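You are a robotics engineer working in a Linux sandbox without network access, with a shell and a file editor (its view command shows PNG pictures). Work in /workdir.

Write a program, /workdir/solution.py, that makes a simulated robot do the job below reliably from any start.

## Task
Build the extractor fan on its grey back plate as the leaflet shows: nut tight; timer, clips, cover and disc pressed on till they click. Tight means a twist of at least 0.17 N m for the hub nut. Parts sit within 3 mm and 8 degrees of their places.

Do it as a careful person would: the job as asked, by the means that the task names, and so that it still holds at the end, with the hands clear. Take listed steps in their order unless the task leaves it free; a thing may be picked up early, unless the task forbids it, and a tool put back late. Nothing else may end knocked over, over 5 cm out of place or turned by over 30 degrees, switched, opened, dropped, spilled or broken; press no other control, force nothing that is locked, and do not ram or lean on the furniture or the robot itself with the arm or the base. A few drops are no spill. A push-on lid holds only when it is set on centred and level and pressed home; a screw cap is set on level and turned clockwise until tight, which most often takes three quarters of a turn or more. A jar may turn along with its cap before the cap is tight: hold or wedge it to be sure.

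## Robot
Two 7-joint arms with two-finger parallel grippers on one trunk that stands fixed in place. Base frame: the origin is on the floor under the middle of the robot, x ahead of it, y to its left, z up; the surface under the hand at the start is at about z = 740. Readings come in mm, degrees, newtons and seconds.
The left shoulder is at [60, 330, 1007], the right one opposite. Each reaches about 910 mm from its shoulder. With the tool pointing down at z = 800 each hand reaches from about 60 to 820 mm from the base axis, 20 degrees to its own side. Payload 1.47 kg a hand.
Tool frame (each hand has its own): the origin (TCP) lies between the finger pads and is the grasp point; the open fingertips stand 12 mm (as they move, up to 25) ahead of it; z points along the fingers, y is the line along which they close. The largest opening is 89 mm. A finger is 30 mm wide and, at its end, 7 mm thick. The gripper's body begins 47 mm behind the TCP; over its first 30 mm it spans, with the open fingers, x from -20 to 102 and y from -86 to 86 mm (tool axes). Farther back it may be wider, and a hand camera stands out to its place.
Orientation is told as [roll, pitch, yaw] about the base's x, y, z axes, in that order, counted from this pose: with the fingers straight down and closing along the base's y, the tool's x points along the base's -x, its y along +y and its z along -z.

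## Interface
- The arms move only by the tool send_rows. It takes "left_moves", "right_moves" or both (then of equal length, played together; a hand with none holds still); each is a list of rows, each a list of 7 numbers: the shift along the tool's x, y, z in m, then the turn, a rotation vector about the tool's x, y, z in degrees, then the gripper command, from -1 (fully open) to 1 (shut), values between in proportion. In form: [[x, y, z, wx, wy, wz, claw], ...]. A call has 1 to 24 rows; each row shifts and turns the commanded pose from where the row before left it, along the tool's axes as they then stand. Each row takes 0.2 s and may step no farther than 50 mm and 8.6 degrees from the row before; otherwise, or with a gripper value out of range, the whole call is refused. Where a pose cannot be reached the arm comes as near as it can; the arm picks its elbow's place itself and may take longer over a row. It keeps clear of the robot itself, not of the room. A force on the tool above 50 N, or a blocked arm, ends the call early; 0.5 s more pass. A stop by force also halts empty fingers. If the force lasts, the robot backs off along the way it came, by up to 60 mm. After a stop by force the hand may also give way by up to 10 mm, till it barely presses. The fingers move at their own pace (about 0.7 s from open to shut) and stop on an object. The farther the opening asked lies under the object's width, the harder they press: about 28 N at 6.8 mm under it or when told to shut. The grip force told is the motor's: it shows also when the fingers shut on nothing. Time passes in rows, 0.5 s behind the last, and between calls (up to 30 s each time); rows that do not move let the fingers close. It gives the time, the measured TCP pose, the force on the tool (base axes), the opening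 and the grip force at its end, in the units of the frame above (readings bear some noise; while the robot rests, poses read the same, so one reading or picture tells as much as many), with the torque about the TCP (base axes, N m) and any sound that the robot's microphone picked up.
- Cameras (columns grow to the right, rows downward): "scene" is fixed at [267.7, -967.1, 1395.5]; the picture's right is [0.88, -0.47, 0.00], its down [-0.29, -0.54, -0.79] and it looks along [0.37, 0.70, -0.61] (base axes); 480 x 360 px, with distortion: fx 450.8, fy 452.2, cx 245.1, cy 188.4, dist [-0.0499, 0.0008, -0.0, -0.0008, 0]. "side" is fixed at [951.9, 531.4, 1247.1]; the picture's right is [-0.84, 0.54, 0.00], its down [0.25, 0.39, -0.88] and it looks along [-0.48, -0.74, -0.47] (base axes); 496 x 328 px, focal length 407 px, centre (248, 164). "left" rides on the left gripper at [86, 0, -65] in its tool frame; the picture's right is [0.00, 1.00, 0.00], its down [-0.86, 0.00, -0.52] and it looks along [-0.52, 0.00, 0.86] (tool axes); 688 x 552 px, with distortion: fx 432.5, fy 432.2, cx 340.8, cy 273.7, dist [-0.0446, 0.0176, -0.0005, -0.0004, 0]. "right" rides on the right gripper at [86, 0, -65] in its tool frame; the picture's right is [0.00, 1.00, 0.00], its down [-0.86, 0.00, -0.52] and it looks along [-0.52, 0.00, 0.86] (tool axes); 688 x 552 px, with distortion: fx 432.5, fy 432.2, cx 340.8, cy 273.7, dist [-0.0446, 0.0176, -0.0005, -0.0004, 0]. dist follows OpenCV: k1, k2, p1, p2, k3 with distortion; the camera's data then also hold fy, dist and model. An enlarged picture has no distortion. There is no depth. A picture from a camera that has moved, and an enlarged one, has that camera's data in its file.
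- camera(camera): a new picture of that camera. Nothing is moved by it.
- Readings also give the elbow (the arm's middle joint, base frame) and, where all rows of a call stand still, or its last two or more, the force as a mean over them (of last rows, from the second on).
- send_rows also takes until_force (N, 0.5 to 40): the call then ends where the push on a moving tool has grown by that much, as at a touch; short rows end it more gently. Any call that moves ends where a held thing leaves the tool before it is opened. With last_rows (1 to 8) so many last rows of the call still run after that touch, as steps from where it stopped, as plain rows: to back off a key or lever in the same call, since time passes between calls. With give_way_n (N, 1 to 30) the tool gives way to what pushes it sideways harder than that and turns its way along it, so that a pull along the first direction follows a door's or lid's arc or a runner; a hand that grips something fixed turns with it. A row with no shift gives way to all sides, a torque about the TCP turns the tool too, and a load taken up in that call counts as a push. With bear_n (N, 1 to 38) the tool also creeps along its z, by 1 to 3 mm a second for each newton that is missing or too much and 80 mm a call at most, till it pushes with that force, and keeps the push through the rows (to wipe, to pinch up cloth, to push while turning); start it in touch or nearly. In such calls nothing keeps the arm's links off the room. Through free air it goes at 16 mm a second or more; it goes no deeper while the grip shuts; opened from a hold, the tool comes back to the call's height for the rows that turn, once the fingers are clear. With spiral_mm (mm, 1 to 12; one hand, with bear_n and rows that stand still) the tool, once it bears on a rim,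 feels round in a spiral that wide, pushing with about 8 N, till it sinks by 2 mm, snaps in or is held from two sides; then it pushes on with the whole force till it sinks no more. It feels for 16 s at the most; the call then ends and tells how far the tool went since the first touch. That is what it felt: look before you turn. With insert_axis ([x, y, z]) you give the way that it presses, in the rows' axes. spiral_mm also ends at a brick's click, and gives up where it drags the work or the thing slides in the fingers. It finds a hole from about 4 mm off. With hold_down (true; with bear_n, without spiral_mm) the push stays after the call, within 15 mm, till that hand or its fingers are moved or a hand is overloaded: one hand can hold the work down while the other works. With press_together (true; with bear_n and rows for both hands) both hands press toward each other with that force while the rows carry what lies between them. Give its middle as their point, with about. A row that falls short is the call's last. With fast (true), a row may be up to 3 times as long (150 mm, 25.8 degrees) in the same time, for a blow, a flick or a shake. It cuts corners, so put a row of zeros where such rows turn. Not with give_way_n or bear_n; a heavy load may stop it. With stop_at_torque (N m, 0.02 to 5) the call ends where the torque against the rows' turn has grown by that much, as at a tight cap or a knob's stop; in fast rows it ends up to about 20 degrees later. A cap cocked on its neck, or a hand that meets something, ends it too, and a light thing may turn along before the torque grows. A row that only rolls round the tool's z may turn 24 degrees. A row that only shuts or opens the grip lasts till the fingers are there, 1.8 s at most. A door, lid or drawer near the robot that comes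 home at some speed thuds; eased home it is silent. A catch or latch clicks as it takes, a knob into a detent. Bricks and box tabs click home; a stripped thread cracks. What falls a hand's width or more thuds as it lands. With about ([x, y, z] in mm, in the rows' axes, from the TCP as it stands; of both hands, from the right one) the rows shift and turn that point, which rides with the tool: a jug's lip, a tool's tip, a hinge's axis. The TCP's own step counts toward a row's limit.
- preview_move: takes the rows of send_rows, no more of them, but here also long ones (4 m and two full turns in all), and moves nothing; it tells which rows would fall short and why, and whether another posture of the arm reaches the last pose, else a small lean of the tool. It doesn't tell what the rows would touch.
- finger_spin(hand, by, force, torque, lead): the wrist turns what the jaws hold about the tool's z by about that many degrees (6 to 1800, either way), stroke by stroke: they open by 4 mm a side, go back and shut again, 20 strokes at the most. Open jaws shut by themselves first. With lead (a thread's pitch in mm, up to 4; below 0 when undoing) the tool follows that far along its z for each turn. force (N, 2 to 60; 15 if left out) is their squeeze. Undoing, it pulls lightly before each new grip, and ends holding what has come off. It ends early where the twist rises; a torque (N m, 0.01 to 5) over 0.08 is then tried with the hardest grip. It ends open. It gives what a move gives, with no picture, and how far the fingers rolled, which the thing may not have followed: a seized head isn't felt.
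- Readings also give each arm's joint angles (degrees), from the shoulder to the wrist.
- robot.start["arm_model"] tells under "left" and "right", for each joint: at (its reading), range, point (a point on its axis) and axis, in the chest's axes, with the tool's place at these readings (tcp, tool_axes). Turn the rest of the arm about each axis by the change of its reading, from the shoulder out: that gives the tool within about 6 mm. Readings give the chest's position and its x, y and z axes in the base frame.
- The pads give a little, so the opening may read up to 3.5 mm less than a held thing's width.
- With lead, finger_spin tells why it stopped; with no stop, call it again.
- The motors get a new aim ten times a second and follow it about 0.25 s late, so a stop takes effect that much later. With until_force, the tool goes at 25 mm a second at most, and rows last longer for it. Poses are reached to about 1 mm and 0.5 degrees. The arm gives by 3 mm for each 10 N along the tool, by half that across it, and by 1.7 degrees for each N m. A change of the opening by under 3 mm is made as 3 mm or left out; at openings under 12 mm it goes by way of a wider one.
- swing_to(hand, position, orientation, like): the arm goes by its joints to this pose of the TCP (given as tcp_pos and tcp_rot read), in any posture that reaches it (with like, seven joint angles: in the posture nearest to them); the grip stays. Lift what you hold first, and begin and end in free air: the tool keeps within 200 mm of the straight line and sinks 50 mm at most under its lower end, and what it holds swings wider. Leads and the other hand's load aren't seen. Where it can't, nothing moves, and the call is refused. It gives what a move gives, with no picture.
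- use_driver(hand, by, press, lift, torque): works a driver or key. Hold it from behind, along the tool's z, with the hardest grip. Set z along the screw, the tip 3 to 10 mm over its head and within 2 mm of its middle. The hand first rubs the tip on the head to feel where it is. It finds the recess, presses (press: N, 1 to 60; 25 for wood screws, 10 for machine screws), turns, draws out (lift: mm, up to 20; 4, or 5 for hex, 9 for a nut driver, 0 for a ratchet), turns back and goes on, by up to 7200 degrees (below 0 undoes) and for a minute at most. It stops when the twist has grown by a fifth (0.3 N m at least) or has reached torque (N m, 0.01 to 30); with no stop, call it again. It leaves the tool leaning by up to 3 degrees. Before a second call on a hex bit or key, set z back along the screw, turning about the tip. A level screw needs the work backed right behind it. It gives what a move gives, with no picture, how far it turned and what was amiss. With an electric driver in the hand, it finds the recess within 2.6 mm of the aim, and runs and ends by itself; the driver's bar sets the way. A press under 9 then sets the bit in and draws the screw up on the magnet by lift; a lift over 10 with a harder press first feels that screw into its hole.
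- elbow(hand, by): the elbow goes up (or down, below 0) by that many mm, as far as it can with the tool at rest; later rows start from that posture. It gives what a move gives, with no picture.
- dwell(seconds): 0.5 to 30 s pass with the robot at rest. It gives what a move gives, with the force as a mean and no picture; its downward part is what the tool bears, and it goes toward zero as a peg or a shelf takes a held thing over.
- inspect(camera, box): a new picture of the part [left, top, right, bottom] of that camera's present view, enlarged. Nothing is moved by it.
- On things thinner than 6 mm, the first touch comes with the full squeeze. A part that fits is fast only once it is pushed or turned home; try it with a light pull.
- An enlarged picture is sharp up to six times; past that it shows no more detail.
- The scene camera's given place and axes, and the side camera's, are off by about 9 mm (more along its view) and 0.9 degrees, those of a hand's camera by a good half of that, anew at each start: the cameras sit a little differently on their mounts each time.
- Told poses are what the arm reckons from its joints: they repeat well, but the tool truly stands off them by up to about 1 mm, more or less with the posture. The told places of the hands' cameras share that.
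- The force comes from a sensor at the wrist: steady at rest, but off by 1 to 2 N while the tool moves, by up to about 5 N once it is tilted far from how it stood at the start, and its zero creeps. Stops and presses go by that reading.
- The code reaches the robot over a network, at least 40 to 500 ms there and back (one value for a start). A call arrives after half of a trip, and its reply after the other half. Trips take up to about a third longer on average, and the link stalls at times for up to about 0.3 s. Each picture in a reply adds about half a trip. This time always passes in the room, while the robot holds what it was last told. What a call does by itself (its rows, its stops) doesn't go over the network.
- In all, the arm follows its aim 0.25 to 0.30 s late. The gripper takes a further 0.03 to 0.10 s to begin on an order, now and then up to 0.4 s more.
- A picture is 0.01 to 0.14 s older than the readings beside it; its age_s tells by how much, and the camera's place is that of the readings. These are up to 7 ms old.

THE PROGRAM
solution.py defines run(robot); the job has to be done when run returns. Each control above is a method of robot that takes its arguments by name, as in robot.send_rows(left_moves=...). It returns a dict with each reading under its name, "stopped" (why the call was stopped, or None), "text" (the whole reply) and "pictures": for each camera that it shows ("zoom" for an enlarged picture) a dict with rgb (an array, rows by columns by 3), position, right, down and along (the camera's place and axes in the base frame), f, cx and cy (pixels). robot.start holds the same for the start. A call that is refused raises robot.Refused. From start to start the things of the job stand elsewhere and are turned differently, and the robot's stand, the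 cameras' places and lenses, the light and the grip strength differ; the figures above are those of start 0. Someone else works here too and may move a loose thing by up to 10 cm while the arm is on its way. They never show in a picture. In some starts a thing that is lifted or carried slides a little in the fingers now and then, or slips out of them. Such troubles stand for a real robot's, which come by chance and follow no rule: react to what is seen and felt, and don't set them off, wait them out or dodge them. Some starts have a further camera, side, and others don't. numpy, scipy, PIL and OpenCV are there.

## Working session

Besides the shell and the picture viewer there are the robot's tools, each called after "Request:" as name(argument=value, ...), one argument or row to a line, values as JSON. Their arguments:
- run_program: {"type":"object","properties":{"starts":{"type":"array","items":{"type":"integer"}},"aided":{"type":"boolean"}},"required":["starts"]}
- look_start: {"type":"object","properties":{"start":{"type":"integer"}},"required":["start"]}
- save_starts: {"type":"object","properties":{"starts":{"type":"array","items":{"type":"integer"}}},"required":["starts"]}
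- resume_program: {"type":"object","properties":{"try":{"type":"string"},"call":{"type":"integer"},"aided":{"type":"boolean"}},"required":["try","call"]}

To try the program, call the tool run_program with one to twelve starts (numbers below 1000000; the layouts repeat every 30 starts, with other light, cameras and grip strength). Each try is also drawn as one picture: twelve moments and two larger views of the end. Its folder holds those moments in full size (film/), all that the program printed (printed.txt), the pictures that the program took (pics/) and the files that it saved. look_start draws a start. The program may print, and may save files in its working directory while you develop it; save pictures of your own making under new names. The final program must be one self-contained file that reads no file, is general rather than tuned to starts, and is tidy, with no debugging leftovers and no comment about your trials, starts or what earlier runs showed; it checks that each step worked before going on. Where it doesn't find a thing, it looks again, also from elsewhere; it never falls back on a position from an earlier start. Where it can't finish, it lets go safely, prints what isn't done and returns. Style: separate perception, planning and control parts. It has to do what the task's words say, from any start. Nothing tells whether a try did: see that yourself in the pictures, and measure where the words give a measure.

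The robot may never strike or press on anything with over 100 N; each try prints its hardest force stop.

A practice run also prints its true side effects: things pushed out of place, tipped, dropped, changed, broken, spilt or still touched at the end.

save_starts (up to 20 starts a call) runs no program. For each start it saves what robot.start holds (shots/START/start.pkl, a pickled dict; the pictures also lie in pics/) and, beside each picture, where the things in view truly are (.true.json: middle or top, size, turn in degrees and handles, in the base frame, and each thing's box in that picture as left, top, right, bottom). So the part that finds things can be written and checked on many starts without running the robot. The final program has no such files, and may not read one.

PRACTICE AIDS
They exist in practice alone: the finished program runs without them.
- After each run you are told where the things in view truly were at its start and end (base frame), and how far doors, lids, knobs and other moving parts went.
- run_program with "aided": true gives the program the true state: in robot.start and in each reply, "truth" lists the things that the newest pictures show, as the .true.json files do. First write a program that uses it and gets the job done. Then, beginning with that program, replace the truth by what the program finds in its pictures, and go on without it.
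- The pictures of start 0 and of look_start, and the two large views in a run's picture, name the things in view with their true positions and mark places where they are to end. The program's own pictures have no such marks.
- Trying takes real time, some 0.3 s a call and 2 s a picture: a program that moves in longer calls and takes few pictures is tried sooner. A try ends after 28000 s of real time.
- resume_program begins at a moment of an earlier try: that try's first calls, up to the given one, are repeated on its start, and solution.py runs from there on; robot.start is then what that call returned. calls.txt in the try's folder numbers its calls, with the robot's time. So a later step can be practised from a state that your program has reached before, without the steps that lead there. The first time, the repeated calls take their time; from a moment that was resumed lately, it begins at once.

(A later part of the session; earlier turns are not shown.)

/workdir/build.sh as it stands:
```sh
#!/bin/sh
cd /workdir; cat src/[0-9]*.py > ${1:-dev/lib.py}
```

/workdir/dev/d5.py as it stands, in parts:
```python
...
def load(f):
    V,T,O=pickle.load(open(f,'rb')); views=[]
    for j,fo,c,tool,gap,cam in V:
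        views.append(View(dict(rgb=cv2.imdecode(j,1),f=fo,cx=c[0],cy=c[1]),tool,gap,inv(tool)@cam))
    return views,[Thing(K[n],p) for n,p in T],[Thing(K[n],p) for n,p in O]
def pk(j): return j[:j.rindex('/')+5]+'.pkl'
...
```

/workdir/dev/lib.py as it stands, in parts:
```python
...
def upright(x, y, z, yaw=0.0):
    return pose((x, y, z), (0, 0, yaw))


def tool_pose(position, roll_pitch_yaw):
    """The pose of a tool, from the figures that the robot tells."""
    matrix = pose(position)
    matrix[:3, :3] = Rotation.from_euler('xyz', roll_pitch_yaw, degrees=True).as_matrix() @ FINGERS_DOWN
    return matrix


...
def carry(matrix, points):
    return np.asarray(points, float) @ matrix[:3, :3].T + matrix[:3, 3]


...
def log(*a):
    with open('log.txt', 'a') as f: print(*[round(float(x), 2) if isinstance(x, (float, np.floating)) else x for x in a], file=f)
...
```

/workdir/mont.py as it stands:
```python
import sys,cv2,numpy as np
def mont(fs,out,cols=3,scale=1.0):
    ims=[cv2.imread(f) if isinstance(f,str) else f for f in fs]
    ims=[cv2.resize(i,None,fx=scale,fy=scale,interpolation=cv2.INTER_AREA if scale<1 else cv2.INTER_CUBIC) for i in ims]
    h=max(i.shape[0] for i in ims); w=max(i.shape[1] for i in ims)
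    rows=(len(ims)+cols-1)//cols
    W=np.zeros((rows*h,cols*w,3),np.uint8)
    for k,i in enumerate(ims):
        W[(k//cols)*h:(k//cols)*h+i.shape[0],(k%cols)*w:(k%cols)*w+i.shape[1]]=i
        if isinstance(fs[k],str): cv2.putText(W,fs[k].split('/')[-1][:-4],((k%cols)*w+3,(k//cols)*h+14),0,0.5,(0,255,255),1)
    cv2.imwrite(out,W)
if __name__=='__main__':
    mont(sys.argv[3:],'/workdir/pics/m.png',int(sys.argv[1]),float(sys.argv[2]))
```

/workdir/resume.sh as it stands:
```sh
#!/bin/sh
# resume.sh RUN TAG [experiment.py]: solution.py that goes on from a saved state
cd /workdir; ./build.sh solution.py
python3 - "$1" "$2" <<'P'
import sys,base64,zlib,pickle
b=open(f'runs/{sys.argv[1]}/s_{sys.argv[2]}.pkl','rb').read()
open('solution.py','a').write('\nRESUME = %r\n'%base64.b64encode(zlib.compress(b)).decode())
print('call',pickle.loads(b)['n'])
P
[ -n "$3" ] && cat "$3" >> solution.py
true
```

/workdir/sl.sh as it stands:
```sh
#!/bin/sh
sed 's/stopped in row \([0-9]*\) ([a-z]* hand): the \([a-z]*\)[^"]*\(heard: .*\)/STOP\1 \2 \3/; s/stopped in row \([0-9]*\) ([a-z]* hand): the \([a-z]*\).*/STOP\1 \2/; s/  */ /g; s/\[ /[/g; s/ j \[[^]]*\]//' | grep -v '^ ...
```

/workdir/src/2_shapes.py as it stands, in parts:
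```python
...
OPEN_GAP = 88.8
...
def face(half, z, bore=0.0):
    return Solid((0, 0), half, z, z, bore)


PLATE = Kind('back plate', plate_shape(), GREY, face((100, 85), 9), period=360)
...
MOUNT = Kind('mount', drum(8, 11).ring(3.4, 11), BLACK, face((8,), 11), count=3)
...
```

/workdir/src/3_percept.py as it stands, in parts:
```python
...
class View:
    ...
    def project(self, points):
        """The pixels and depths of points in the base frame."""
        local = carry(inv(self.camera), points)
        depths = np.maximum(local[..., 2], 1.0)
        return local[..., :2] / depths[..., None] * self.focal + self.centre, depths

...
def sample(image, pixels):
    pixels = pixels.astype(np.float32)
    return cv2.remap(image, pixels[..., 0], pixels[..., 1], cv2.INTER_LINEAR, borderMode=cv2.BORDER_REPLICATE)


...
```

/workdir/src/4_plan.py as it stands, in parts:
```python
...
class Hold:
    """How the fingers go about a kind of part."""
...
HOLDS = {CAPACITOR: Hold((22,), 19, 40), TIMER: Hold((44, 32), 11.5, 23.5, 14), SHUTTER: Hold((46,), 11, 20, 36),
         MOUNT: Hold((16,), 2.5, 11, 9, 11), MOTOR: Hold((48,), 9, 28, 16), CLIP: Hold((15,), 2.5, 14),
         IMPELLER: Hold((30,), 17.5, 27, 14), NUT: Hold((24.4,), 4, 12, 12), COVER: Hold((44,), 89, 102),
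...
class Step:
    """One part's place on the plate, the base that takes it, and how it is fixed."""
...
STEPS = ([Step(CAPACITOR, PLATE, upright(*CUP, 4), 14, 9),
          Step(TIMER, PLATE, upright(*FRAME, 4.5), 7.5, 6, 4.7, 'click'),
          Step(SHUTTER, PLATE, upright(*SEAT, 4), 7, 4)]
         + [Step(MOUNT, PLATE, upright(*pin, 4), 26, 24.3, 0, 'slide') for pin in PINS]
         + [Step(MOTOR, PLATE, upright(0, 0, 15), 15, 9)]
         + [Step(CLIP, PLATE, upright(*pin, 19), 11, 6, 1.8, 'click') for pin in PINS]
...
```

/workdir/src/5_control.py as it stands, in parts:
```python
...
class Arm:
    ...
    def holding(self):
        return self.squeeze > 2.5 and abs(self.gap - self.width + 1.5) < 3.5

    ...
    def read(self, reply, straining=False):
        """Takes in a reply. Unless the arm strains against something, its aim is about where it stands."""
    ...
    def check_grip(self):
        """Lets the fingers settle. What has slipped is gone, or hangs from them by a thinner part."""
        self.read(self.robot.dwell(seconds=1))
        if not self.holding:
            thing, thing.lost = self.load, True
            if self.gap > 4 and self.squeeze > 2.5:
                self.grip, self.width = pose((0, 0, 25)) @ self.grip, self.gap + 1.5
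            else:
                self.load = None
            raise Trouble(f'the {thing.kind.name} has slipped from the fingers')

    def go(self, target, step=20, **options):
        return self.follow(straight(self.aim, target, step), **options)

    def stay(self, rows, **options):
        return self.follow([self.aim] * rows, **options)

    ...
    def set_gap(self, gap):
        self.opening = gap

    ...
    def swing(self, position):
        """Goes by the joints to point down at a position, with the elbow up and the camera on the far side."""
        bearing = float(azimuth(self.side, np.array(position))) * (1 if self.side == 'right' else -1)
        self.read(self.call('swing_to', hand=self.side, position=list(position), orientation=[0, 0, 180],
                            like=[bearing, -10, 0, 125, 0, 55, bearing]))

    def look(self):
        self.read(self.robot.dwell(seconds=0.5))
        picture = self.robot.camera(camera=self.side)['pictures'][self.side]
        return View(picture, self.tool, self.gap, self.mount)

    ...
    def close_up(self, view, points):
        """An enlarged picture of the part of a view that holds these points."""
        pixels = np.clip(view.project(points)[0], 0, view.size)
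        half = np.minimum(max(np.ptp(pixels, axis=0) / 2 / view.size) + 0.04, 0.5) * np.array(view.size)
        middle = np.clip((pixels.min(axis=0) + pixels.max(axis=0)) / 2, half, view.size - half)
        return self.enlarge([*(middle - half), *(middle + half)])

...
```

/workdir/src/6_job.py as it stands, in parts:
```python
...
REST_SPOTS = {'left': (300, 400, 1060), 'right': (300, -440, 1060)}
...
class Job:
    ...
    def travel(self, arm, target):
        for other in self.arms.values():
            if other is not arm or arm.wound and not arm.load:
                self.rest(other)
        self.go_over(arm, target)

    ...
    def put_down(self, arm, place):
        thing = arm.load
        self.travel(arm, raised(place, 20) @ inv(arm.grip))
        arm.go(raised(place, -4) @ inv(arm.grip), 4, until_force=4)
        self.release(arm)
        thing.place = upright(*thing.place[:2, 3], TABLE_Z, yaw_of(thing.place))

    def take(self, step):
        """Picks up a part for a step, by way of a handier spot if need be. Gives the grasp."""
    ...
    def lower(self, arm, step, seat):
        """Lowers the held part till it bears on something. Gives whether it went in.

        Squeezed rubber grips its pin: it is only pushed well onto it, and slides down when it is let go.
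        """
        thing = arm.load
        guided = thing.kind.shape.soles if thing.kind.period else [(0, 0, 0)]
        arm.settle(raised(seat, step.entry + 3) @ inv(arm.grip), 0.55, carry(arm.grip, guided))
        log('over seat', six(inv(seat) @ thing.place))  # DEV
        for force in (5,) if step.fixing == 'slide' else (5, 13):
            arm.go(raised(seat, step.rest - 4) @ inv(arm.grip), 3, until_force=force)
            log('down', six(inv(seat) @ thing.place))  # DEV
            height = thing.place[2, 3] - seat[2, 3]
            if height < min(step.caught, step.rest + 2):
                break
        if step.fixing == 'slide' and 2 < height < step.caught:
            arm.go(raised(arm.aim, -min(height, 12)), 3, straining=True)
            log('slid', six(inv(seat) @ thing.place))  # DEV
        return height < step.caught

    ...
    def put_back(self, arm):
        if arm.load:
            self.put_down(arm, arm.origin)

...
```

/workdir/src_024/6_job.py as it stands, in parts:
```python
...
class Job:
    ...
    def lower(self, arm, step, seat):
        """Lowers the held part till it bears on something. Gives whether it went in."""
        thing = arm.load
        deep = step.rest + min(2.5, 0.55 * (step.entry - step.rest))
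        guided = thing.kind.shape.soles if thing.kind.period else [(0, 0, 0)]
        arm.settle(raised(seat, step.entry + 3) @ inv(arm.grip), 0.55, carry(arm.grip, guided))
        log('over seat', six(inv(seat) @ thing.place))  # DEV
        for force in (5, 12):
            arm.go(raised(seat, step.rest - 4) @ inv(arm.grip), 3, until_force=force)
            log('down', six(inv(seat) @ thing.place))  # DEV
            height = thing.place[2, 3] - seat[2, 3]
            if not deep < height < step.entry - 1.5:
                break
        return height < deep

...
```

```bash
cd /workdir; grep -E "^(OPEN|TRY|TROUBLE)" runs/032_start7/log.txt | tr -d "'(),"; grep -E "^held" runs/032_start7/log.txt | ./sl.sh | cut -c1-60
```

```text
TRY 0 0 over [0.2 0.3 29.0] 14.9 4.6 0.0 down [0.2 0.1 2.1] 15.8 9.8 -0.3 regrip [-0.0 -0.8 0.2] 15.8 8.4 0.0
TRY 0.8 0 over [0.3 1.1 29.5] 14.9 5.1 -0.2 down [-0.0 1.2 17.3] 15.5 7.5 0.0 down [0.2 1.0 17.2] 15.5 7.8 0.3 down [0.9 0.5 1.7] 15.5 7.6 0.3 regrip [0.8 0.1 0.5] 15.5 7.6 -0.2
TRY -0.8 0 over [-0.5 -0.3 28.7] 14.5 5.0 -0.1 down [-0.9 -0.6 2.4] 15.2 7.9 -0.4 regrip [0.3 0.0 0.2] 15.2 5.1 -0.1
TRY 0 0.8 over [0.7 -0.1 29.4] 14.5 3.4 -0.3 down [0.8 -0.3 2.3] 14.9 4.8 -0.3 regrip [-0.4 -0.7 -0.1] 14.9 5.5 0.2
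TRY 0 -0.8 over [-0.5 0.8 29.1] 13.9 3.1 -0.4 down [-0.7 0.8 23.3] 14.5 4.0 -0.5 down [-0.7 0.8 1.6] 14.9 5.3 -0.3 regrip [-0.5 0.2 -0.1] 15.2 5.6 0.1
TRY 0.6 0.6 over [0.6 0.1 28.5] 13.9 3.0 -0.1 down [0.5 0.3 1.6] 14.9 5.0 -0.3 regrip [-0.1 0.1 0.1] 14.9 5.1 -0.3
TRY 1.2 0 over [0.8 1.5 29.2] 13.9 2.9 0.2 down [0.6 1.8 24.0] 14.5 4.2 -0.3 down [0.2 1.0 17.0] 14.9 5.4 0.1 down [1.3 0.6 2.1] 14.9 5.7 -0.2 regrip [0.4 0.3 0.4] 14.9 5.2 -0.1
TRY -1.2 0 over [-0.7 -0.6 28.5] 13.9 3.6 -0.1 down [-0.7 -0.6 2.2] 14.9 5.8 -0.1 regrip [-0.2 0.1 0.2] 14.9 5.7 -0.6
TRY 0 1.2 over [1.6 -0.5 29.0] 13.9 3.2 -0.1 down [0.8 -1.2 2.2] 14.9 5.8 -0.2 regrip [0.4 0.2 -0.1] 14.9 5.5 -0.2
TRY 0 -1.2 over [-1.2 0.3 29.2] 13.9 3.7 -0.5 down [-1.3 1.0 24.1] 13.9 3.7 -0.4 down [-1.1 0.7 1.8] 14.9 5.2 -0.5 regrip [-0.2 0.3 -0.2] 14.9 6.1 -0.1
TRY 0 0 over [-0.2 0.3 29.1] 13.9 3.3 -0.3 down [-0.5 -0.3 1.9] 14.9 4.7 -0.3 regrip [-0.1 0.3 0.4] 14.9 5.7 -0.5
TRY 0 0 over [-0.1 -0.1 29.4] 13.9 3.2 -0.1 down [-0.1 0.1 1.8] 14.9 5.7 0.3 regrip [0.4 0.4 0.4] 14.9 5.9 -0.2
TRY 1.6 0 over [0.6 1.5 29.0] 13.9 4.3 0.1 down [0.5 1.4 24.7] 13.9 3.6 -0.1 down [0.6 1.5 17.5] 14.9 5.4 0.0 down [1.2 1.4 1.3] 14.9 5.5 -0.2 regrip [-0.1 -0.4 -0.4] 14.9 4.9 0.0
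TRY 0 1.6 over [1.4 -0.2 28.9] 13.9 3.5 -0.2 down [2.0 -0.9 12.1] 14.9 5.8 -0.5 regrip [0.0 0.2 0.2] 15.5 8.3 -0.2
held mount [-0.85 -0.09 0.67 0.07 0.09 0. ] 0.64
held mount [0.42 -0.13 0.69 0.11 -0.03 -0. ] 0.64
held mount [-0.46 -0.15 0.92 0.1 0.07 -0. ] 0.65
held mount [-0.83 -0.05 0.56 -0.04 0.08 0. ] 0.73
held mount [0.23 -0.12 0.66 -0.05 0.06 0. ] 0.7
held mount [-0.05 -0.21 0.81 -0.08 0.08 0. ] 0.72
held mount [-0.37 -0.09 0.47 0.02 0.11 0. ] 0.7
held mount [-0.62 -0.02 0.6 -0.01 -0. 0. ] 0.69
held mount [-0.9 -0.2 0.42 -0.05 0. 0. ] 0.67
held mount [-0.38 -0.21 0.47 0.03 -0.04 0. ] 0.67
held mount [-1.1 -0.07 0.35 0.03 0.18 0. ] 0.69
held mount [-0.58 -0.11 0.33 0.05 0.07 0. ] 0.67
held mount [-1.2 -0.06 0.37 0.05 0.16 0. ] 0.7
held mount [-0.71 -0.01 2.08 0.02 -0.02 0. ] 0.7
```

```bash
cd /workdir; python3 - <<'P'
s=open('src/5_control.py').read()
s=s.replace("return self.squeeze > 2.5 and abs","return self.squeeze > 1.2 and abs").replace("if self.gap > 4 and self.squeeze > 2.5:","if self.gap > 4 and self.squeeze > 1.2:")
open('src/5_control.py','w').write(s)
s=open('src/4_plan.py').read()
s=s.replace("MOUNT: Hold((16,), 2.5, 11, 9, 11)","MOUNT: Hold((16,), 2.5, 11, 9, 13)").replace("Step(MOUNT, PLATE, upright(*pin, 4), 26, 24.3, 0, 'slide')","Step(MOUNT, PLATE, upright(*pin, 4), 26, 18)")
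open('src/4_plan.py','w').write(s)
s=open('src/6_job.py').read()
a=s.index('        """Lowers the held part till it bears on something. Gives whether it went in.\n'); b=s.index("        thing = arm.load\n        guided =")
s=s[:a]+'        """Lowers the held part till it bears on something. Gives whether it went in."""\n'+s[b:]
s=s.replace("for force in (5,) if step.fixing == 'slide' else (5, 13):","for force in (5, 8, 13):")
a=s.index("        if step.fixing == 'slide' and 2 <"); b=s.index("        return height < step.caught")
s=s[:a]+s[b:]
open('src/6_job.py','w').write(s)
P
cat > dev/x/under.py <<'P'


def experiment(job):
    arm = job.builder; robot = arm.robot
    for i in (0, 1, 2, 6, 7, 10, 11, 13, 12):
        step = STEPS[i]
        try:
            job.take(step)
        except Trouble as t:
            log('TROUBLE', t); continue
        job.travel(arm, tool_pose((400, -450, 1050), (0, 0, 180)))
        for k, rot in enumerate(([115, 0, 160], [35, 0, 160])):
            arm.read(robot.swing_to(hand=arm.side, position=[400, -600, 1130], orientation=rot))
            p = robot.camera(camera='scene')['pictures']['scene']
            c = carry(arm.load.place, (0, 0, arm.load.kind.face.top / 2)) - p['position']
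            u = np.array([c @ p['right'], c @ p['down']]) / (c @ p['along']) * p['f'] + (p['cx'], p['cy'])
            h = max(32, 1.5 * arm.load.kind.radius)
            z = robot.inspect(camera='scene', box=[int(max(0, u[0] - h * 4 / 3)), int(max(0, u[1] - h)), int(min(480, u[0] + h * 4 / 3)), int(min(360, u[1] + h))])['pictures']['zoom']
            cv2.imwrite(f'u{i:02d}_{k}.png', z['rgb'][..., ::-1])
        arm.swing((400, -450, 1050))
        job.put_back(arm)
P
ls runs/028_start7 | grep s_0; ./resume.sh 028_start7 $(ls runs/028_start7 | grep s_0_ | sed 's/s_//; s/.pkl//') dev/x/under.py
```

```text
s_0_35.pkl
call 35
```

Request:
resume_program(
  try="028_start7",
  call=35,
)

```text
start 7: the program crashed; ended at 89 s after 10 calls; force stops 0; side effects: ef capacitor is still touched; picture: runs/033_start7/film.png
truly, at the start (base frame, mm): fan back plate middle [557.0, -284.0, 755.0], turned 172.0 degrees; motor mount middle [268.0, 248.0, 745.0], turned -137.0 degrees; motor mount middle [468.0, -149.0, 745.0], turned 152.0 degrees; motor mount middle [424.0, 60.0, 745.0], turned -46.0 degrees; fan motor middle [357.0, -241.0, 773.0], turned -176.0 degrees; impeller middle [451.0, -47.0, 753.0], turned 74.0 degrees; draught shutter middle [263.0, -175.0, 750.0], turned 173.0 degrees; capacitor middle [358.0, -123.0, 760.0], turned -159.0 degrees; push clip middle [265.0, -241.0, 747.0], turned 35.0 degrees; push clip middle [460.0, 175.0, 747.0], turned -47.0 degrees; push clip middle [384.0, 233.0, 747.0], turned -73.0 degrees; hub nut middle [299.0, -92.0, 746.0], turned -177.0 degrees; timer module middle [448.0, 239.0, 752.0], turned -10.0 degrees; grille cover middle [444.0, -557.0, 791.0], turned -65.0 degrees; trim disc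 middle [353.0, -365.0, 749.0], turned -166.0 degrees
truly, at the end (base frame, mm): fan back plate middle [557.0, -284.0, 755.0], turned 172.0 degrees; motor mount middle [268.0, 248.0, 745.0], turned -137.0 degrees; motor mount middle [468.0, -149.0, 745.0], turned 152.0 degrees; motor mount middle [424.0, 60.0, 745.0], turned -46.0 degrees; fan motor middle [357.0, -241.0, 773.0], turned -176.0 degrees; impeller middle [451.0, -47.0, 753.0], turned 74.0 degrees; draught shutter middle [263.0, -175.0, 750.0], turned 173.0 degrees; capacitor middle [400.0, -450.0, 1025.0], turned 171.0 degrees; push clip middle [265.0, -241.0, 747.0], turned 35.0 degrees; push clip middle [460.0, 175.0, 747.0], turned -47.0 degrees; push clip middle [384.0, 233.0, 747.0], turned -73.0 degrees; hub nut middle [299.0, -92.0, 746.0], turned -177.0 degrees; timer module middle [448.0, 239.0, 752.0], turned -10.0 degrees; grille cover middle [444.0, -557.0, 791.0], turned -65.0 degrees; trim disc middle [353.0, -365.0, 749.0], turned -166.0 degrees
Traceback (most recent call last):
  File "solution.py", line 1525, in run
    job.build()
    ~~~~~~~~~^^
  File "solution.py", line 1496, in build
    if 'experiment' in globals(): return experiment(self)  # DEV
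                                         ~~~~~~~~~~^^^^^^
  File "solution.py", line 1598, in experiment
    arm.read(robot.swing_to(hand=arm.side, position=[400, -600, 1130], orientation=rot))
             ~~~~~~~~~~~~~~^^^^^^^^^^^^^^^^^^^^^^^^^^^^^^^^^^^^^^^^^^^^^^^^^^^^^^^^^^^^
  File "solution.py", line 1562, in f
    r = v(*a, **kw); self.n += 1; return r
Refused: it found no way there; nothing moved
```

```bash
cd /workdir; grep TROUBLE runs/033_start7/log.txt; python3 mont.py 5 0.75 runs/033_start7/u*.png
```

```text
[ WARN:0@0.009] global loadsave.cpp:275 findDecoder imread_('runs/033_start7/u*.png'): can't open/read file: check file path/integrity
Traceback (most recent call last):
  File "/workdir/mont.py", line 13, in <module>
    mont(sys.argv[3:],'/workdir/pics/m.png',int(sys.argv[1]),float(sys.argv[2]))
    ~~~~^^^^^^^^^^^^^^^^^^^^^^^^^^^^^^^^^^^^^^^^^^^^^^^^^^^^^^^^^^^^^^^^^^^^^^^^
  File "/workdir/mont.py", line 4, in mont
    ims=[cv2.resize(i,None,fx=scale,fy=scale,interpolation=cv2.INTER_AREA if scale<1 else cv2.INTER_CUBIC) for i in ims]
         ~~~~~~~~~~^^^^^^^^^^^^^^^^^^^^^^^^^^^^^^^^^^^^^^^^^^^^^^^^^^^^^^^^^^^^^^^^^^^^^^^^^^^^^^^^^^^^^^^
cv2.error: OpenCV(4.12.0) /io/opencv/modules/imgproc/src/resize.cpp:4208: error: (-215:Assertion failed) !ssize.empty() in function 'resize'
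```

View /workdir/pics/m.png

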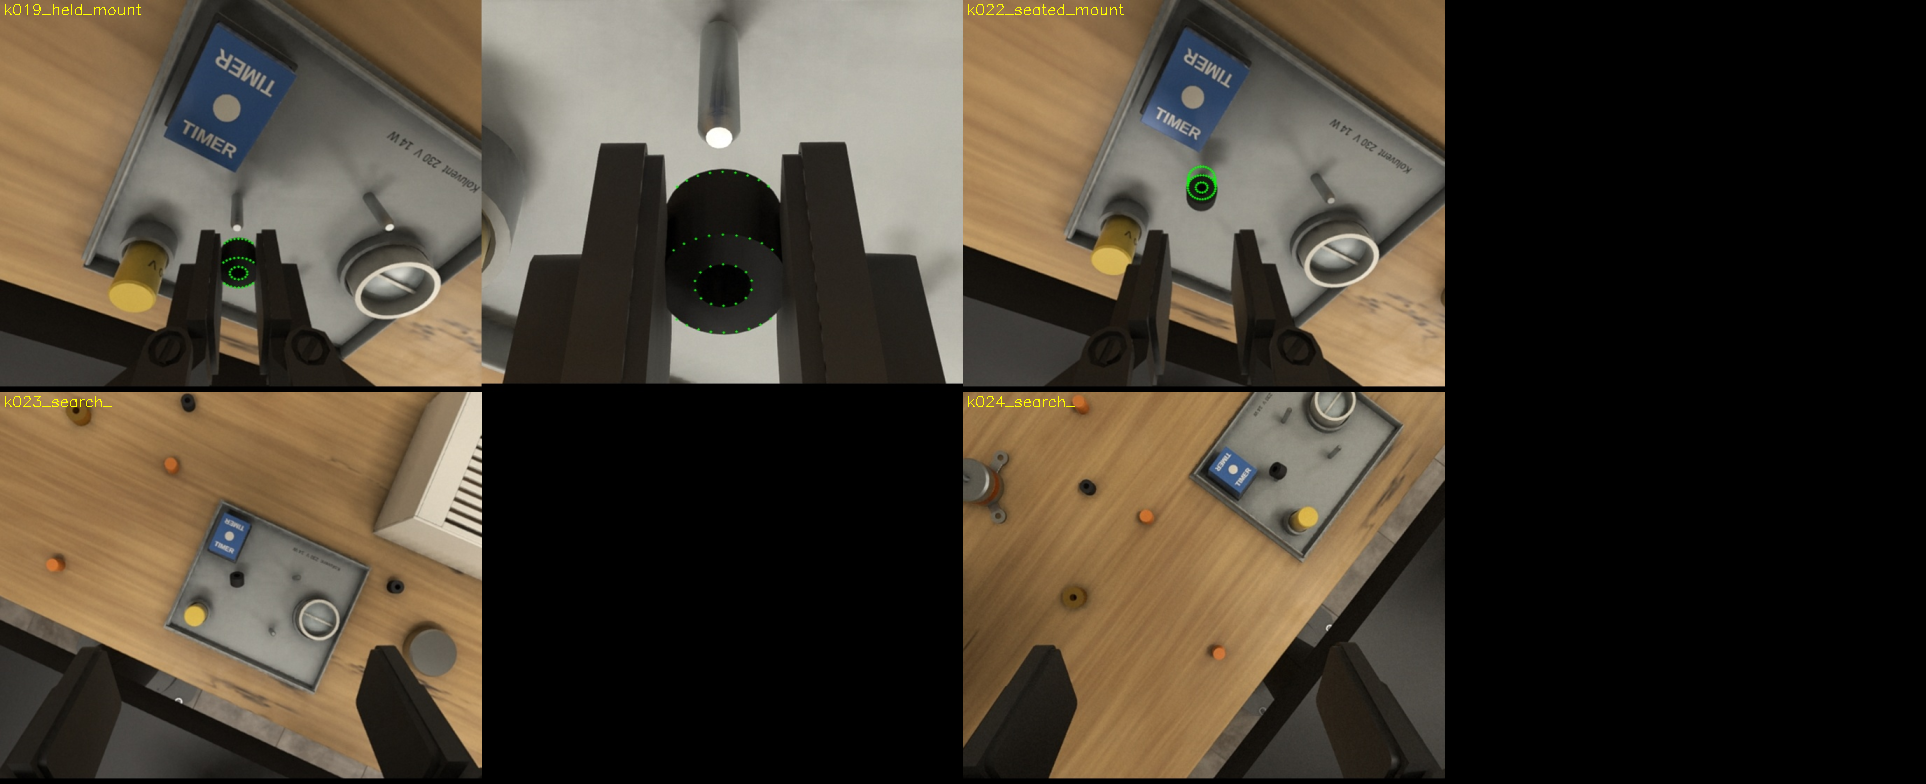

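```bash
cd /workdir; ls shots/7/pics shots/7 2>/dev/null | tr '\n' ' '; python3 - <<'P'
s=open('dev/x/under.py').read()
s=s.replace("job.travel(arm, tool_pose((400, -450, 1050), (0, 0, 180)))","job.travel(arm, tool_pose((480, -80, 1000), (0, 0, 210)))")
s=s.replace("enumerate(([115, 0, 160], [35, 0, 160]))","enumerate(([0, 45, 215], [0, 100, 215]))")
s=s.replace("arm.read(robot.swing_to(hand=arm.side, position=[400, -600, 1130], orientation=rot))","arm.go(tool_pose((560 + 80 * k, 0 + 60 * k, 1000 + 60 * k), rot), 40); arm.stay(2)")
s=s.replace("'scene'","'side'").replace("min(480,","min(496,").replace("min(360,","min(328,").replace("h = max(32, 1.5 * arm.load.kind.radius)","h = max(27, 1.0 * arm.load.kind.radius)")
s=s.replace("arm.swing((400, -450, 1050))","arm.go(tool_pose((480, -80, 1000), (0, 0, 210)), 40)")
open('dev/x/under.py','w').write(s)
P
./resume.sh 028_start7 0_35 dev/x/under.py
```

```text
shots/7: pics start.pkl  shots/7/pics: 000_left.json 000_left.png 000_left.true.json 000_right.json 000_right.png 000_right.true.json 000_scene.json 000_scene.png 000_scene.true.json 000_side.json 000_side.png 000_side.true.json call 35
```

Request:
resume_program(
  try="028_start7",
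  call=35,
)

```text
start 7: the program ran to its end; ended at 468 s after 202 calls; force stops 0; side effects: none; picture: runs/034_start7/film.png
truly, at the start (base frame, mm): fan back plate middle [557.0, -284.0, 755.0], turned 172.0 degrees; motor mount middle [268.0, 248.0, 745.0], turned -137.0 degrees; motor mount middle [468.0, -149.0, 745.0], turned 152.0 degrees; motor mount middle [424.0, 60.0, 745.0], turned -46.0 degrees; fan motor middle [357.0, -241.0, 773.0], turned -176.0 degrees; impeller middle [451.0, -47.0, 753.0], turned 74.0 degrees; draught shutter middle [263.0, -175.0, 750.0], turned 173.0 degrees; capacitor middle [358.0, -123.0, 760.0], turned -159.0 degrees; push clip middle [265.0, -241.0, 747.0], turned 35.0 degrees; push clip middle [460.0, 175.0, 747.0], turned -47.0 degrees; push clip middle [384.0, 233.0, 747.0], turned -73.0 degrees; hub nut middle [299.0, -92.0, 746.0], turned -177.0 degrees; timer module middle [448.0, 239.0, 752.0], turned -10.0 degrees; grille cover middle [444.0, -557.0, 791.0], turned -65.0 degrees; trim disc middle [353.0, -365.0, 749.0], turned -166.0 degrees
truly, at the end (base frame, mm): fan back plate middle [557.0, -284.0, 755.0], turned 172.0 degrees; motor mount middle [268.0, 248.0, 745.0], turned -137.0 degrees; motor mount middle [468.0, -149.0, 745.0], turned 152.0 degrees; motor mount middle [424.0, 60.0, 745.0], turned -46.0 degrees; fan motor middle [357.0, -240.0, 773.0], turned -176.0 degrees; impeller middle [451.0, -47.0, 753.0], turned 75.0 degrees; draught shutter middle [263.0, -174.0, 750.0], turned 173.0 degrees; capacitor middle [358.0, -123.0, 760.0], turned -159.0 degrees; push clip middle [264.0, -241.0, 747.0], turned 36.0 degrees; push clip middle [460.0, 175.0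, 747.0], turned -47.0 degrees; push clip middle [384.0, 233.0, 747.0], turned -73.0 degrees; hub nut middle [298.0, -91.0, 746.0], turned -178.0 degrees; timer module middle [448.0, 239.0, 752.0], turned -10.0 degrees; grille cover middle [445.0, -556.0, 791.0], turned -64.0 degrees; trim disc middle [355.0, -365.0, 749.0], turned -166.0 degrees
```

```bash
cd /workdir; grep TROUBLE runs/034_start7/log.txt; python3 mont.py 6 0.6 runs/034_start7/u*.png
```

```text
(no output)
```

View /workdir/pics/m.png

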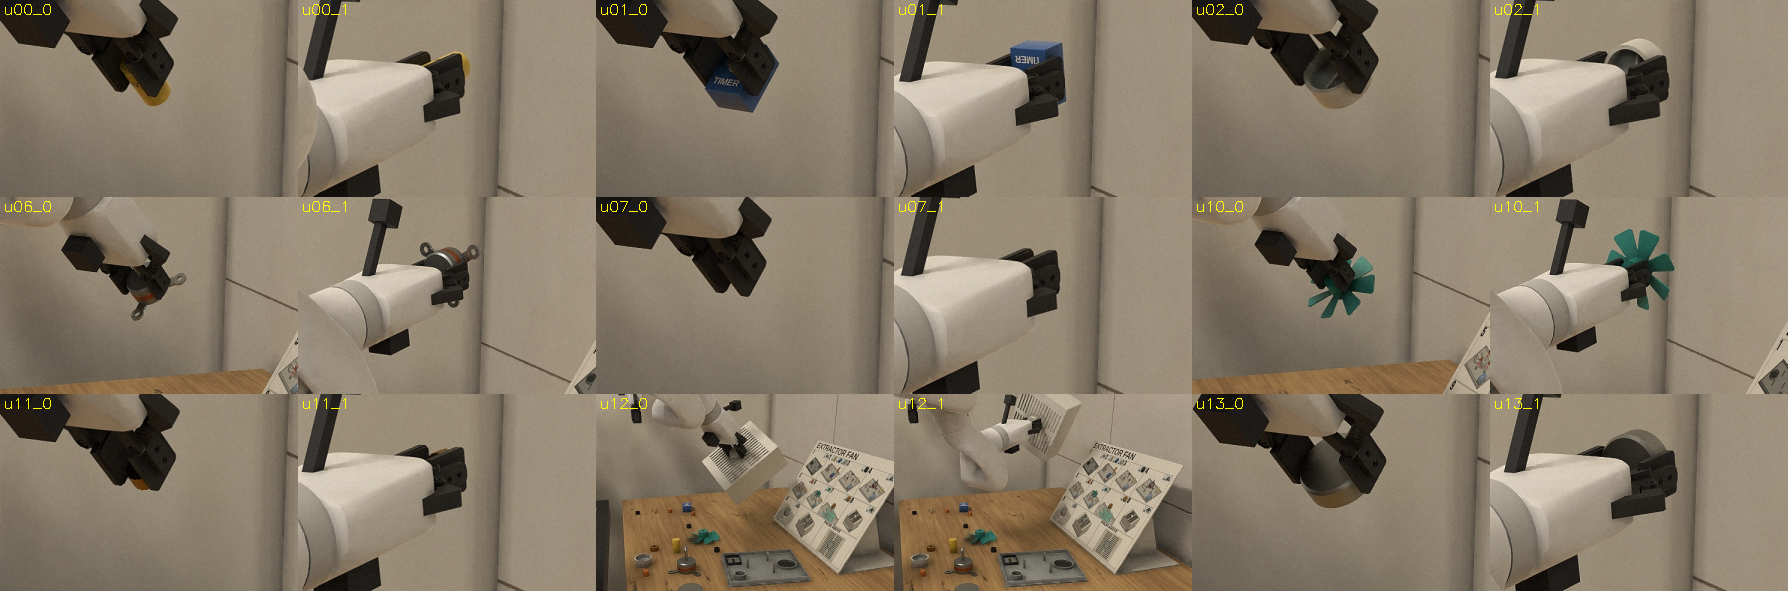

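```bash
cd /workdir; cat > dev/x/under.py <<'P'


def experiment(job):
    arm = job.builder; robot = arm.robot; eye = job.arms['left']
    for i in (0, 1, 2, 7, 10, 11, 13):
        step = STEPS[i]
        job.take(step)
        job.travel(arm, tool_pose((500, -150, 1000), (0, 0, 220)))
        arm.go(tool_pose((520, -50, 990), (0, 85, 250)), 40)
        eye.set_gap(OPEN_GAP)
        eye.go(tool_pose((520, 200, 1060), (0, 20, 140)), 40)
        eye.go(tool_pose((560, 110, 1000), (0, 85, 90)), 40)
        v = eye.look()
        z = eye.close_up(v, carry(arm.load.place, arm.load.kind.shape.points))
        cv2.imwrite(f'u{i:02d}.png', z.rgb[..., ::-1])
        eye.go(tool_pose((520, 200, 1060), (0, 20, 140)), 40)
        eye.go(tool_pose(REST_SPOTS['left'], (0, 0, 180)), 40)
        arm.go(tool_pose((500, -150, 1000), (0, 0, 220)), 40)
        job.put_back(arm)
P
./resume.sh 028_start7 0_35 dev/x/under.py
```

```text
call 35
```

Request:
resume_program(
  try="028_start7",
  call=35,
)

```text
start 7: the program ran to its end; ended at 433 s after 156 calls; force stops 0; side effects: none; picture: runs/035_start7/film.png
truly, at the start (base frame, mm): fan back plate middle [557.0, -284.0, 755.0], turned 172.0 degrees; motor mount middle [268.0, 248.0, 745.0], turned -137.0 degrees; motor mount middle [468.0, -149.0, 745.0], turned 152.0 degrees; motor mount middle [424.0, 60.0, 745.0], turned -46.0 degrees; fan motor middle [357.0, -241.0, 773.0], turned -176.0 degrees; impeller middle [451.0, -47.0, 753.0], turned 74.0 degrees; draught shutter middle [263.0, -175.0, 750.0], turned 173.0 degrees; capacitor middle [358.0, -123.0, 760.0], turned -159.0 degrees; push clip middle [265.0, -241.0, 747.0], turned 35.0 degrees; push clip middle [460.0, 175.0, 747.0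], turned -47.0 degrees; push clip middle [384.0, 233.0, 747.0], turned -73.0 degrees; hub nut middle [299.0, -92.0, 746.0], turned -177.0 degrees; timer module middle [448.0, 239.0, 752.0], turned -10.0 degrees; grille cover middle [444.0, -557.0, 791.0], turned -65.0 degrees; trim disc middle [353.0, -365.0, 749.0], turned -166.0 degrees
truly, at the end (base frame, mm): fan back plate middle [557.0, -284.0, 755.0], turned 172.0 degrees; motor mount middle [268.0, 248.0, 745.0], turned -137.0 degrees; motor mount middle [468.0, -149.0, 745.0], turned 152.0 degrees; motor mount middle [424.0, 60.0, 745.0], turned -46.0 degrees; fan motor middle [357.0, -241.0, 773.0], turned -176.0 degrees; impeller middle [451.0, -47.0, 753.0], turned 75.0 degrees; draught shutter middle [263.0, -175.0, 750.0], turned 173.0 degrees; capacitor middle [358.0, -123.0, 760.0], turned -159.0 degrees; push clip middle [266.0, -242.0, 747.0], turned 36.0 degrees; push clip middle [460.0, 175.0, 747.0], turned -47.0 degrees; push clip middle [384.0, 233.0, 747.0], turned -73.0 degrees; hub nut middle [299.0, -92.0, 746.0], turned -178.0 degrees; timer module middle [448.0, 238.0, 752.0], turned -10.0 degrees; grille cover middle [444.0, -557.0, 791.0], turned -65.0 degrees; trim disc middle [353.0, -364.0, 749.0], turned -165.0 degrees
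```

```bash
cd /workdir; grep TROUBLE runs/035_start7/log.txt; python3 mont.py 4 0.55 runs/035_start7/u*.png
```

```text
(no output)
```

View /workdir/pics/m.png

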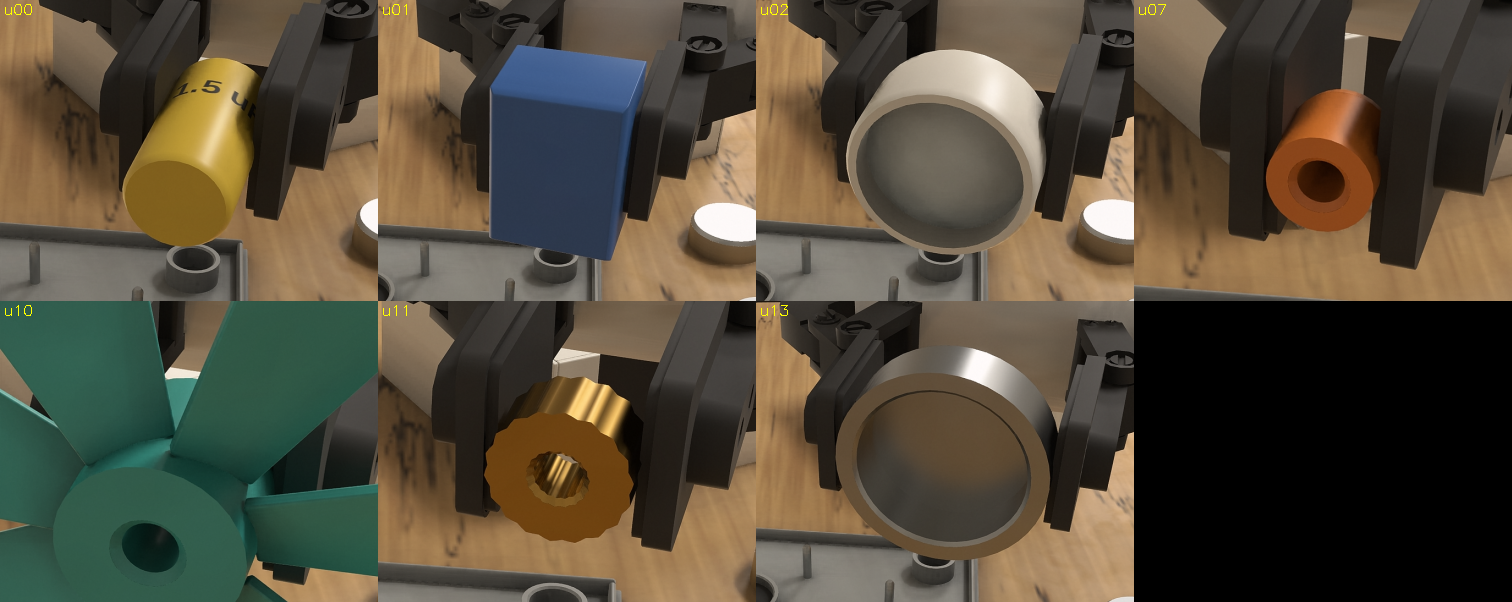

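```bash
cd /workdir; cat build.sh; grep -n "opening\b" src/4_plan.py | head; sed -n '/def lower/,/def push_home/p' src/6_job.py; cat dev/d5.py; ls runs | tail -8
```

```text
#!/bin/sh
cd /workdir; cat src/[0-9]*.py > ${1:-dev/lib.py}
21:    opening: float = 0.0    # that is asked of the fingers in the grip; a rubber part is only nipped
    def lower(self, arm, step, seat):
        """Lowers the held part till it bears on something. Gives whether it went in."""
        thing = arm.load
        guided = thing.kind.shape.soles if thing.kind.period else [(0, 0, 0)]
        arm.settle(raised(seat, step.entry + 3) @ inv(arm.grip), 0.55, carry(arm.grip, guided))
        log('over seat', six(inv(seat) @ thing.place))  # DEV
        for force in (5, 8, 13):
            arm.go(raised(seat, step.rest - 4) @ inv(arm.grip), 3, until_force=force)
            log('down', six(inv(seat) @ thing.place))  # DEV
            height = thing.place[2, 3] - seat[2, 3]
            if height < min(step.caught, step.rest + 2):
                break
        return height < step.caught

    def push_home(self, step, most):
import sys,glob,pickle; sys.path.insert(0,'..')
from lib import *
import lib
from mont import mont
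K={k.name:k for k in KINDS}
def load(f):
    V,T,O=pickle.load(open(f,'rb')); views=[]
    for j,fo,c,tool,gap,cam in V:
        views.append(View(dict(rgb=cv2.imdecode(j,1),f=fo,cx=c[0],cy=c[1]),tool,gap,inv(tool)@cam))
    return views,[Thing(K[n],p) for n,p in T],[Thing(K[n],p) for n,p in O]
def pk(j): return j[:j.rindex('/')+5]+'.pkl'
def overlay(v,things,others=()):
    im=v.rgb[...,::-1].copy()
    for t in things:
        for u in v.edges(t.kind.shape,t.place,[o for o in others if o is not t])[1]: cv2.circle(im,(int(u[0]*16),int(u[1]*16)),14,(0,255,0),-1,cv2.LINE_AA,4)
    return im
if __name__=='__main__':
    D=np.arange(-10,5,.1); Z=np.arange(-1,18,.1); H=np.zeros((2,len(Z),len(D))); N=np.zeros(2)
    from d2 import surveys,tplace
    L=[]
    for j in sorted(glob.glob('../runs/01[567]*/k0[012]*_refit_plate.jpg')):
        V,T,O=load(pk(j)); L+=[(v,T[0].place) for v in V]
    for name,V,t,_ in surveys():
        x=[x for x in t if x['name']=='fan back plate'][0]
        for v in V:
            if v.shows(v.project(tplace(x)[:3,3])[0],60):
                p=refit(Thing(PLATE,tplace(x)),[v],[],4)
                if p.score>.5: L.append((v,p.place))
    print(len(L))
    for v,P in L:
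        g=np.sqrt(sum((cv2.Sobel(v.tone,cv2.CV_32F,*o)**2).sum(2) for o in((1,0),(0,1))))/8
        for ax in(0,1):
          for s in(-1,1):
            for a in np.linspace(-.85,.85,12):
                d,z=np.meshgrid(D,Z); p=np.zeros(d.shape+(3,)); p[...,ax]=s*((100,85)[ax]+d); p[...,1-ax]=a*(100,85)[1-ax]; p[...,2]=z
                q=carry(P,p); uv=v.project(q)[0]
                if not v.shows(uv).all() or v.hidden(q[[0,-1,0,-1],[0,0,-1,-1]],[]).any(): continue
                e=carry(inv(P),v.camera[:3,3]); out=int(s*e[ax]>(100,85)[ax])
                H[out]+=np.minimum(sample(g,uv),8); N[out]+=1
    print(N); ims=[]
    for h in (H[0]/N[0],H[1]/N[1],H[0]/N[0]+H[1]/N[1]):
        im=cv2.applyColorMap((255*(h-h.min())/np.ptp(h)).astype(np.uint8)[::-1],cv2.COLORMAP_JET); im=cv2.resize(im,None,fx=4,fy=4)
        for d in range(-10,5): cv2.putText(im,str(d),(int((d+10)*40)-5,750),0,.45,(255,255,255)); cv2.line(im,(int((d+10)*40),0),(int((d+10)*40),730),(255,255,255),1) if d%2==0 else 0
        for z in range(0,18,2): cv2.putText(im,str(z),(0,int(760-(z+1)*40)),0,.45,(255,255,255)); cv2.line(im,(20,int(760-(z+1)*40)),(600,int(760-(z+1)*40)),(255,255,255),1)
        ims.append(im)
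    mont(ims,'../pics/m.png',3,1)
028_start9
029_start13
030_start13
031_start13
032_start7
033_start7
034_start7
035_start7
```

```bash
cd /workdir; R=runs/028_start7; ls $R | grep -E "refit_(capacitor|nut|impeller|disc|motor|shutter|timer|clip)" | tr '\n' ' '; python3 - <<'P'
import pickle,glob,cv2,numpy as np
ims=[]
for k in ('capacitor','nut','impeller','motor','shutter','disc'):
    f=sorted(glob.glob(f'/workdir/runs/028_start7/k*_refit_{k}.jpg'))[-1]
    d=pickle.load(open(f[:f.index('_refit')]+'.pkl','rb'))
    v=d[0][0 if k=='impeller' else 1]
    ims.append(cv2.resize(cv2.imdecode(v[0],1)[...,::-1],(516,414)))
cv2.imwrite('/workdir/pics/m.png',np.vstack([np.hstack(ims[:3]),np.hstack(ims[3:])]))
P
```

```text
k002_refit_capacitor.jpg k007_refit_timer.jpg k012_refit_shutter.jpg k032_refit_motor.jpg k037_refit_clip.jpg k042_refit_clip.jpg k047_refit_clip.jpg k052_refit_impeller.jpg k057_refit_nut.jpg k067_refit_disc.jpg 
```

View /workdir/pics/m.png

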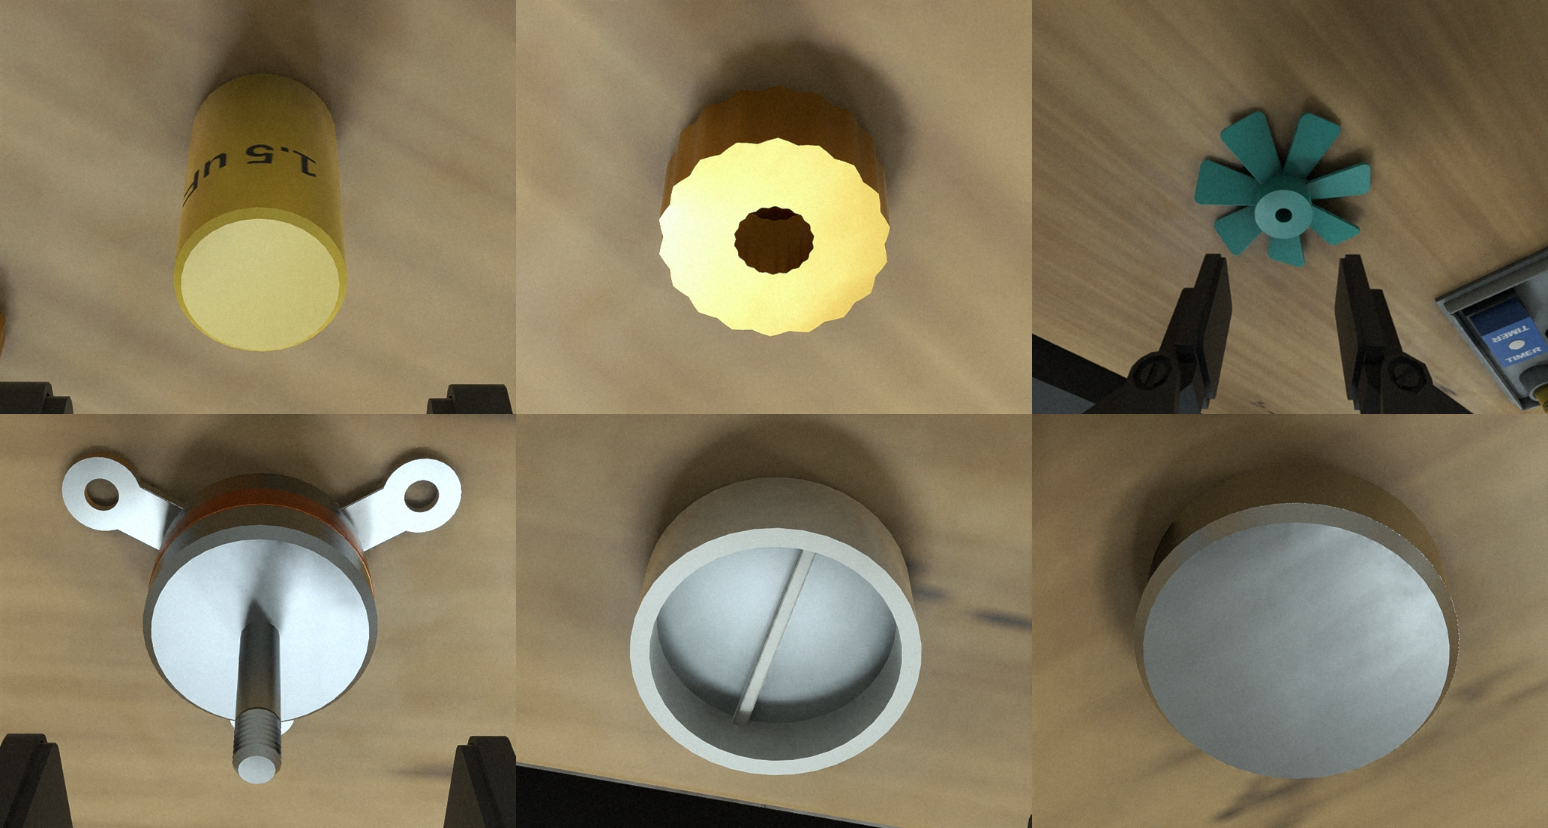

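```bash
cd /workdir; cp -r src src_035; ./build.sh; cd dev; cat > d13.py <<'P'
from d5 import *
import re,collections
# label height on the capacitor, and statistics of scores
ims=[]
for j in sorted(glob.glob('../runs/02[68]*/k*_refit_capacitor.jpg'))[:10]:
    V,T,O=load(pk(j)); v=V[1]; P=T[0].place
    e=carry(inv(P),v.camera[:3,3]); a0=np.degrees(np.arctan2(e[1],e[0]))
    a,z=np.meshgrid(np.radians(a0+np.arange(-75,75,1.)),np.arange(0,40,.2))
    ims.append(sample(v.rgb,v.project(carry(P,np.dstack([11*np.cos(a),11*np.sin(a),z])))[0])[::-1,:,::-1].copy())
im=np.hstack(ims)
for z in range(0,40,5): cv2.putText(im,str(z),(0,200-5*z),0,.35,(255,255,255))
cv2.imwrite('../pics/m.png',im)
S=collections.defaultdict(list)
for f in glob.glob('../runs/02[468]*/log.txt'):
    for l in open(f):
        w=l.split()
        if w and w[0] in('refit','held','seated'): S[w[0],w[1] if w[0]!='seated' else ''].append(float(w[-1]))
for k,v in sorted(S.items()): print(k,len(v),sorted(v)[:9],np.median(v))
P
python3 d13.py
```

```text
('held', 'capacitor') 16 [0.76, 0.76, 0.79, 0.79, 0.8, 0.8, 0.81, 0.81, 0.81] 0.81
('held', 'clip') 47 [0.55, 0.55, 0.56, 0.57, 0.57, 0.57, 0.58, 0.59, 0.59] 0.75
('held', 'cover') 11 [0.5, 0.5, 0.5, 0.67, 0.69, 0.69, 0.7, 0.72, 0.73] 0.69
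('held', 'disc') 8 [0.79, 0.79, 0.81, 0.81, 0.83, 0.84, 0.85, 0.9] 0.8200000000000001
('held', 'impeller') 8 [0.82, 0.88, 0.89, 0.89, 0.91, 0.92, 0.92, 0.93] 0.9
('held', 'motor') 11 [0.26, 0.73, 0.74, 0.74, 0.75, 0.76, 0.77, 0.77, 0.79] 0.76
('held', 'mount') 43 [0.45, 0.46, 0.46, 0.49, 0.49, 0.49, 0.49, 0.5, 0.51] 0.63
('held', 'nut') 8 [0.79, 0.79, 0.8, 0.81, 0.81, 0.81, 0.82, 0.84] 0.81
('held', 'shutter') 12 [0.68, 0.68, 0.68, 0.69, 0.69, 0.7, 0.72, 0.73, 0.73] 0.71
('held', 'timer') 31 [0.79, 0.81, 0.81, 0.82, 0.82, 0.82, 0.83, 0.83, 0.84] 0.85
('refit', 'back') 331 [0.14, 0.21, 0.23, 0.24, 0.35, 0.41, 0.43, 0.43, 0.43] 0.58
('refit', 'capacitor') 19 [0.1, 0.12, 0.41, 0.68, 0.69, 0.7, 0.73, 0.73, 0.74] 0.74
('refit', 'clip') 40 [0.34, 0.34, 0.37, 0.41, 0.41, 0.67, 0.68, 0.7, 0.71] 0.73
('refit', 'cover') 9 [0.65, 0.66, 0.68, 0.7, 0.71, 0.71, 0.72, 0.72, 0.74] 0.71
('refit', 'disc') 9 [0.75, 0.75, 0.77, 0.77, 0.78, 0.78, 0.8, 0.84, 0.84] 0.78
('refit', 'impeller') 11 [0.84, 0.84, 0.86, 0.86, 0.87, 0.88, 0.88, 0.89, 0.91] 0.88
('refit', 'motor') 12 [0.7, 0.72, 0.74, 0.76, 0.77, 0.77, 0.77, 0.78, 0.78] 0.77
('refit', 'mount') 42 [0.05, 0.42, 0.43, 0.43, 0.84, 0.85, 0.86, 0.86, 0.86] 0.89
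('refit', 'nut') 8 [0.75, 0.75, 0.75, 0.75, 0.75, 0.77, 0.77, 0.78] 0.75
('refit', 'shutter') 15 [0.03, 0.78, 0.8, 0.8, 0.8, 0.8, 0.81, 0.82, 0.82] 0.82
('refit', 'timer') 23 [0.0, 0.85, 0.86, 0.87, 0.87, 0.87, 0.88, 0.88, 0.88] 0.89
('seated', '') 114 [0.2, 0.31, 0.57, 0.58, 0.62, 0.63, 0.64, 0.64, 0.64] 0.76
```

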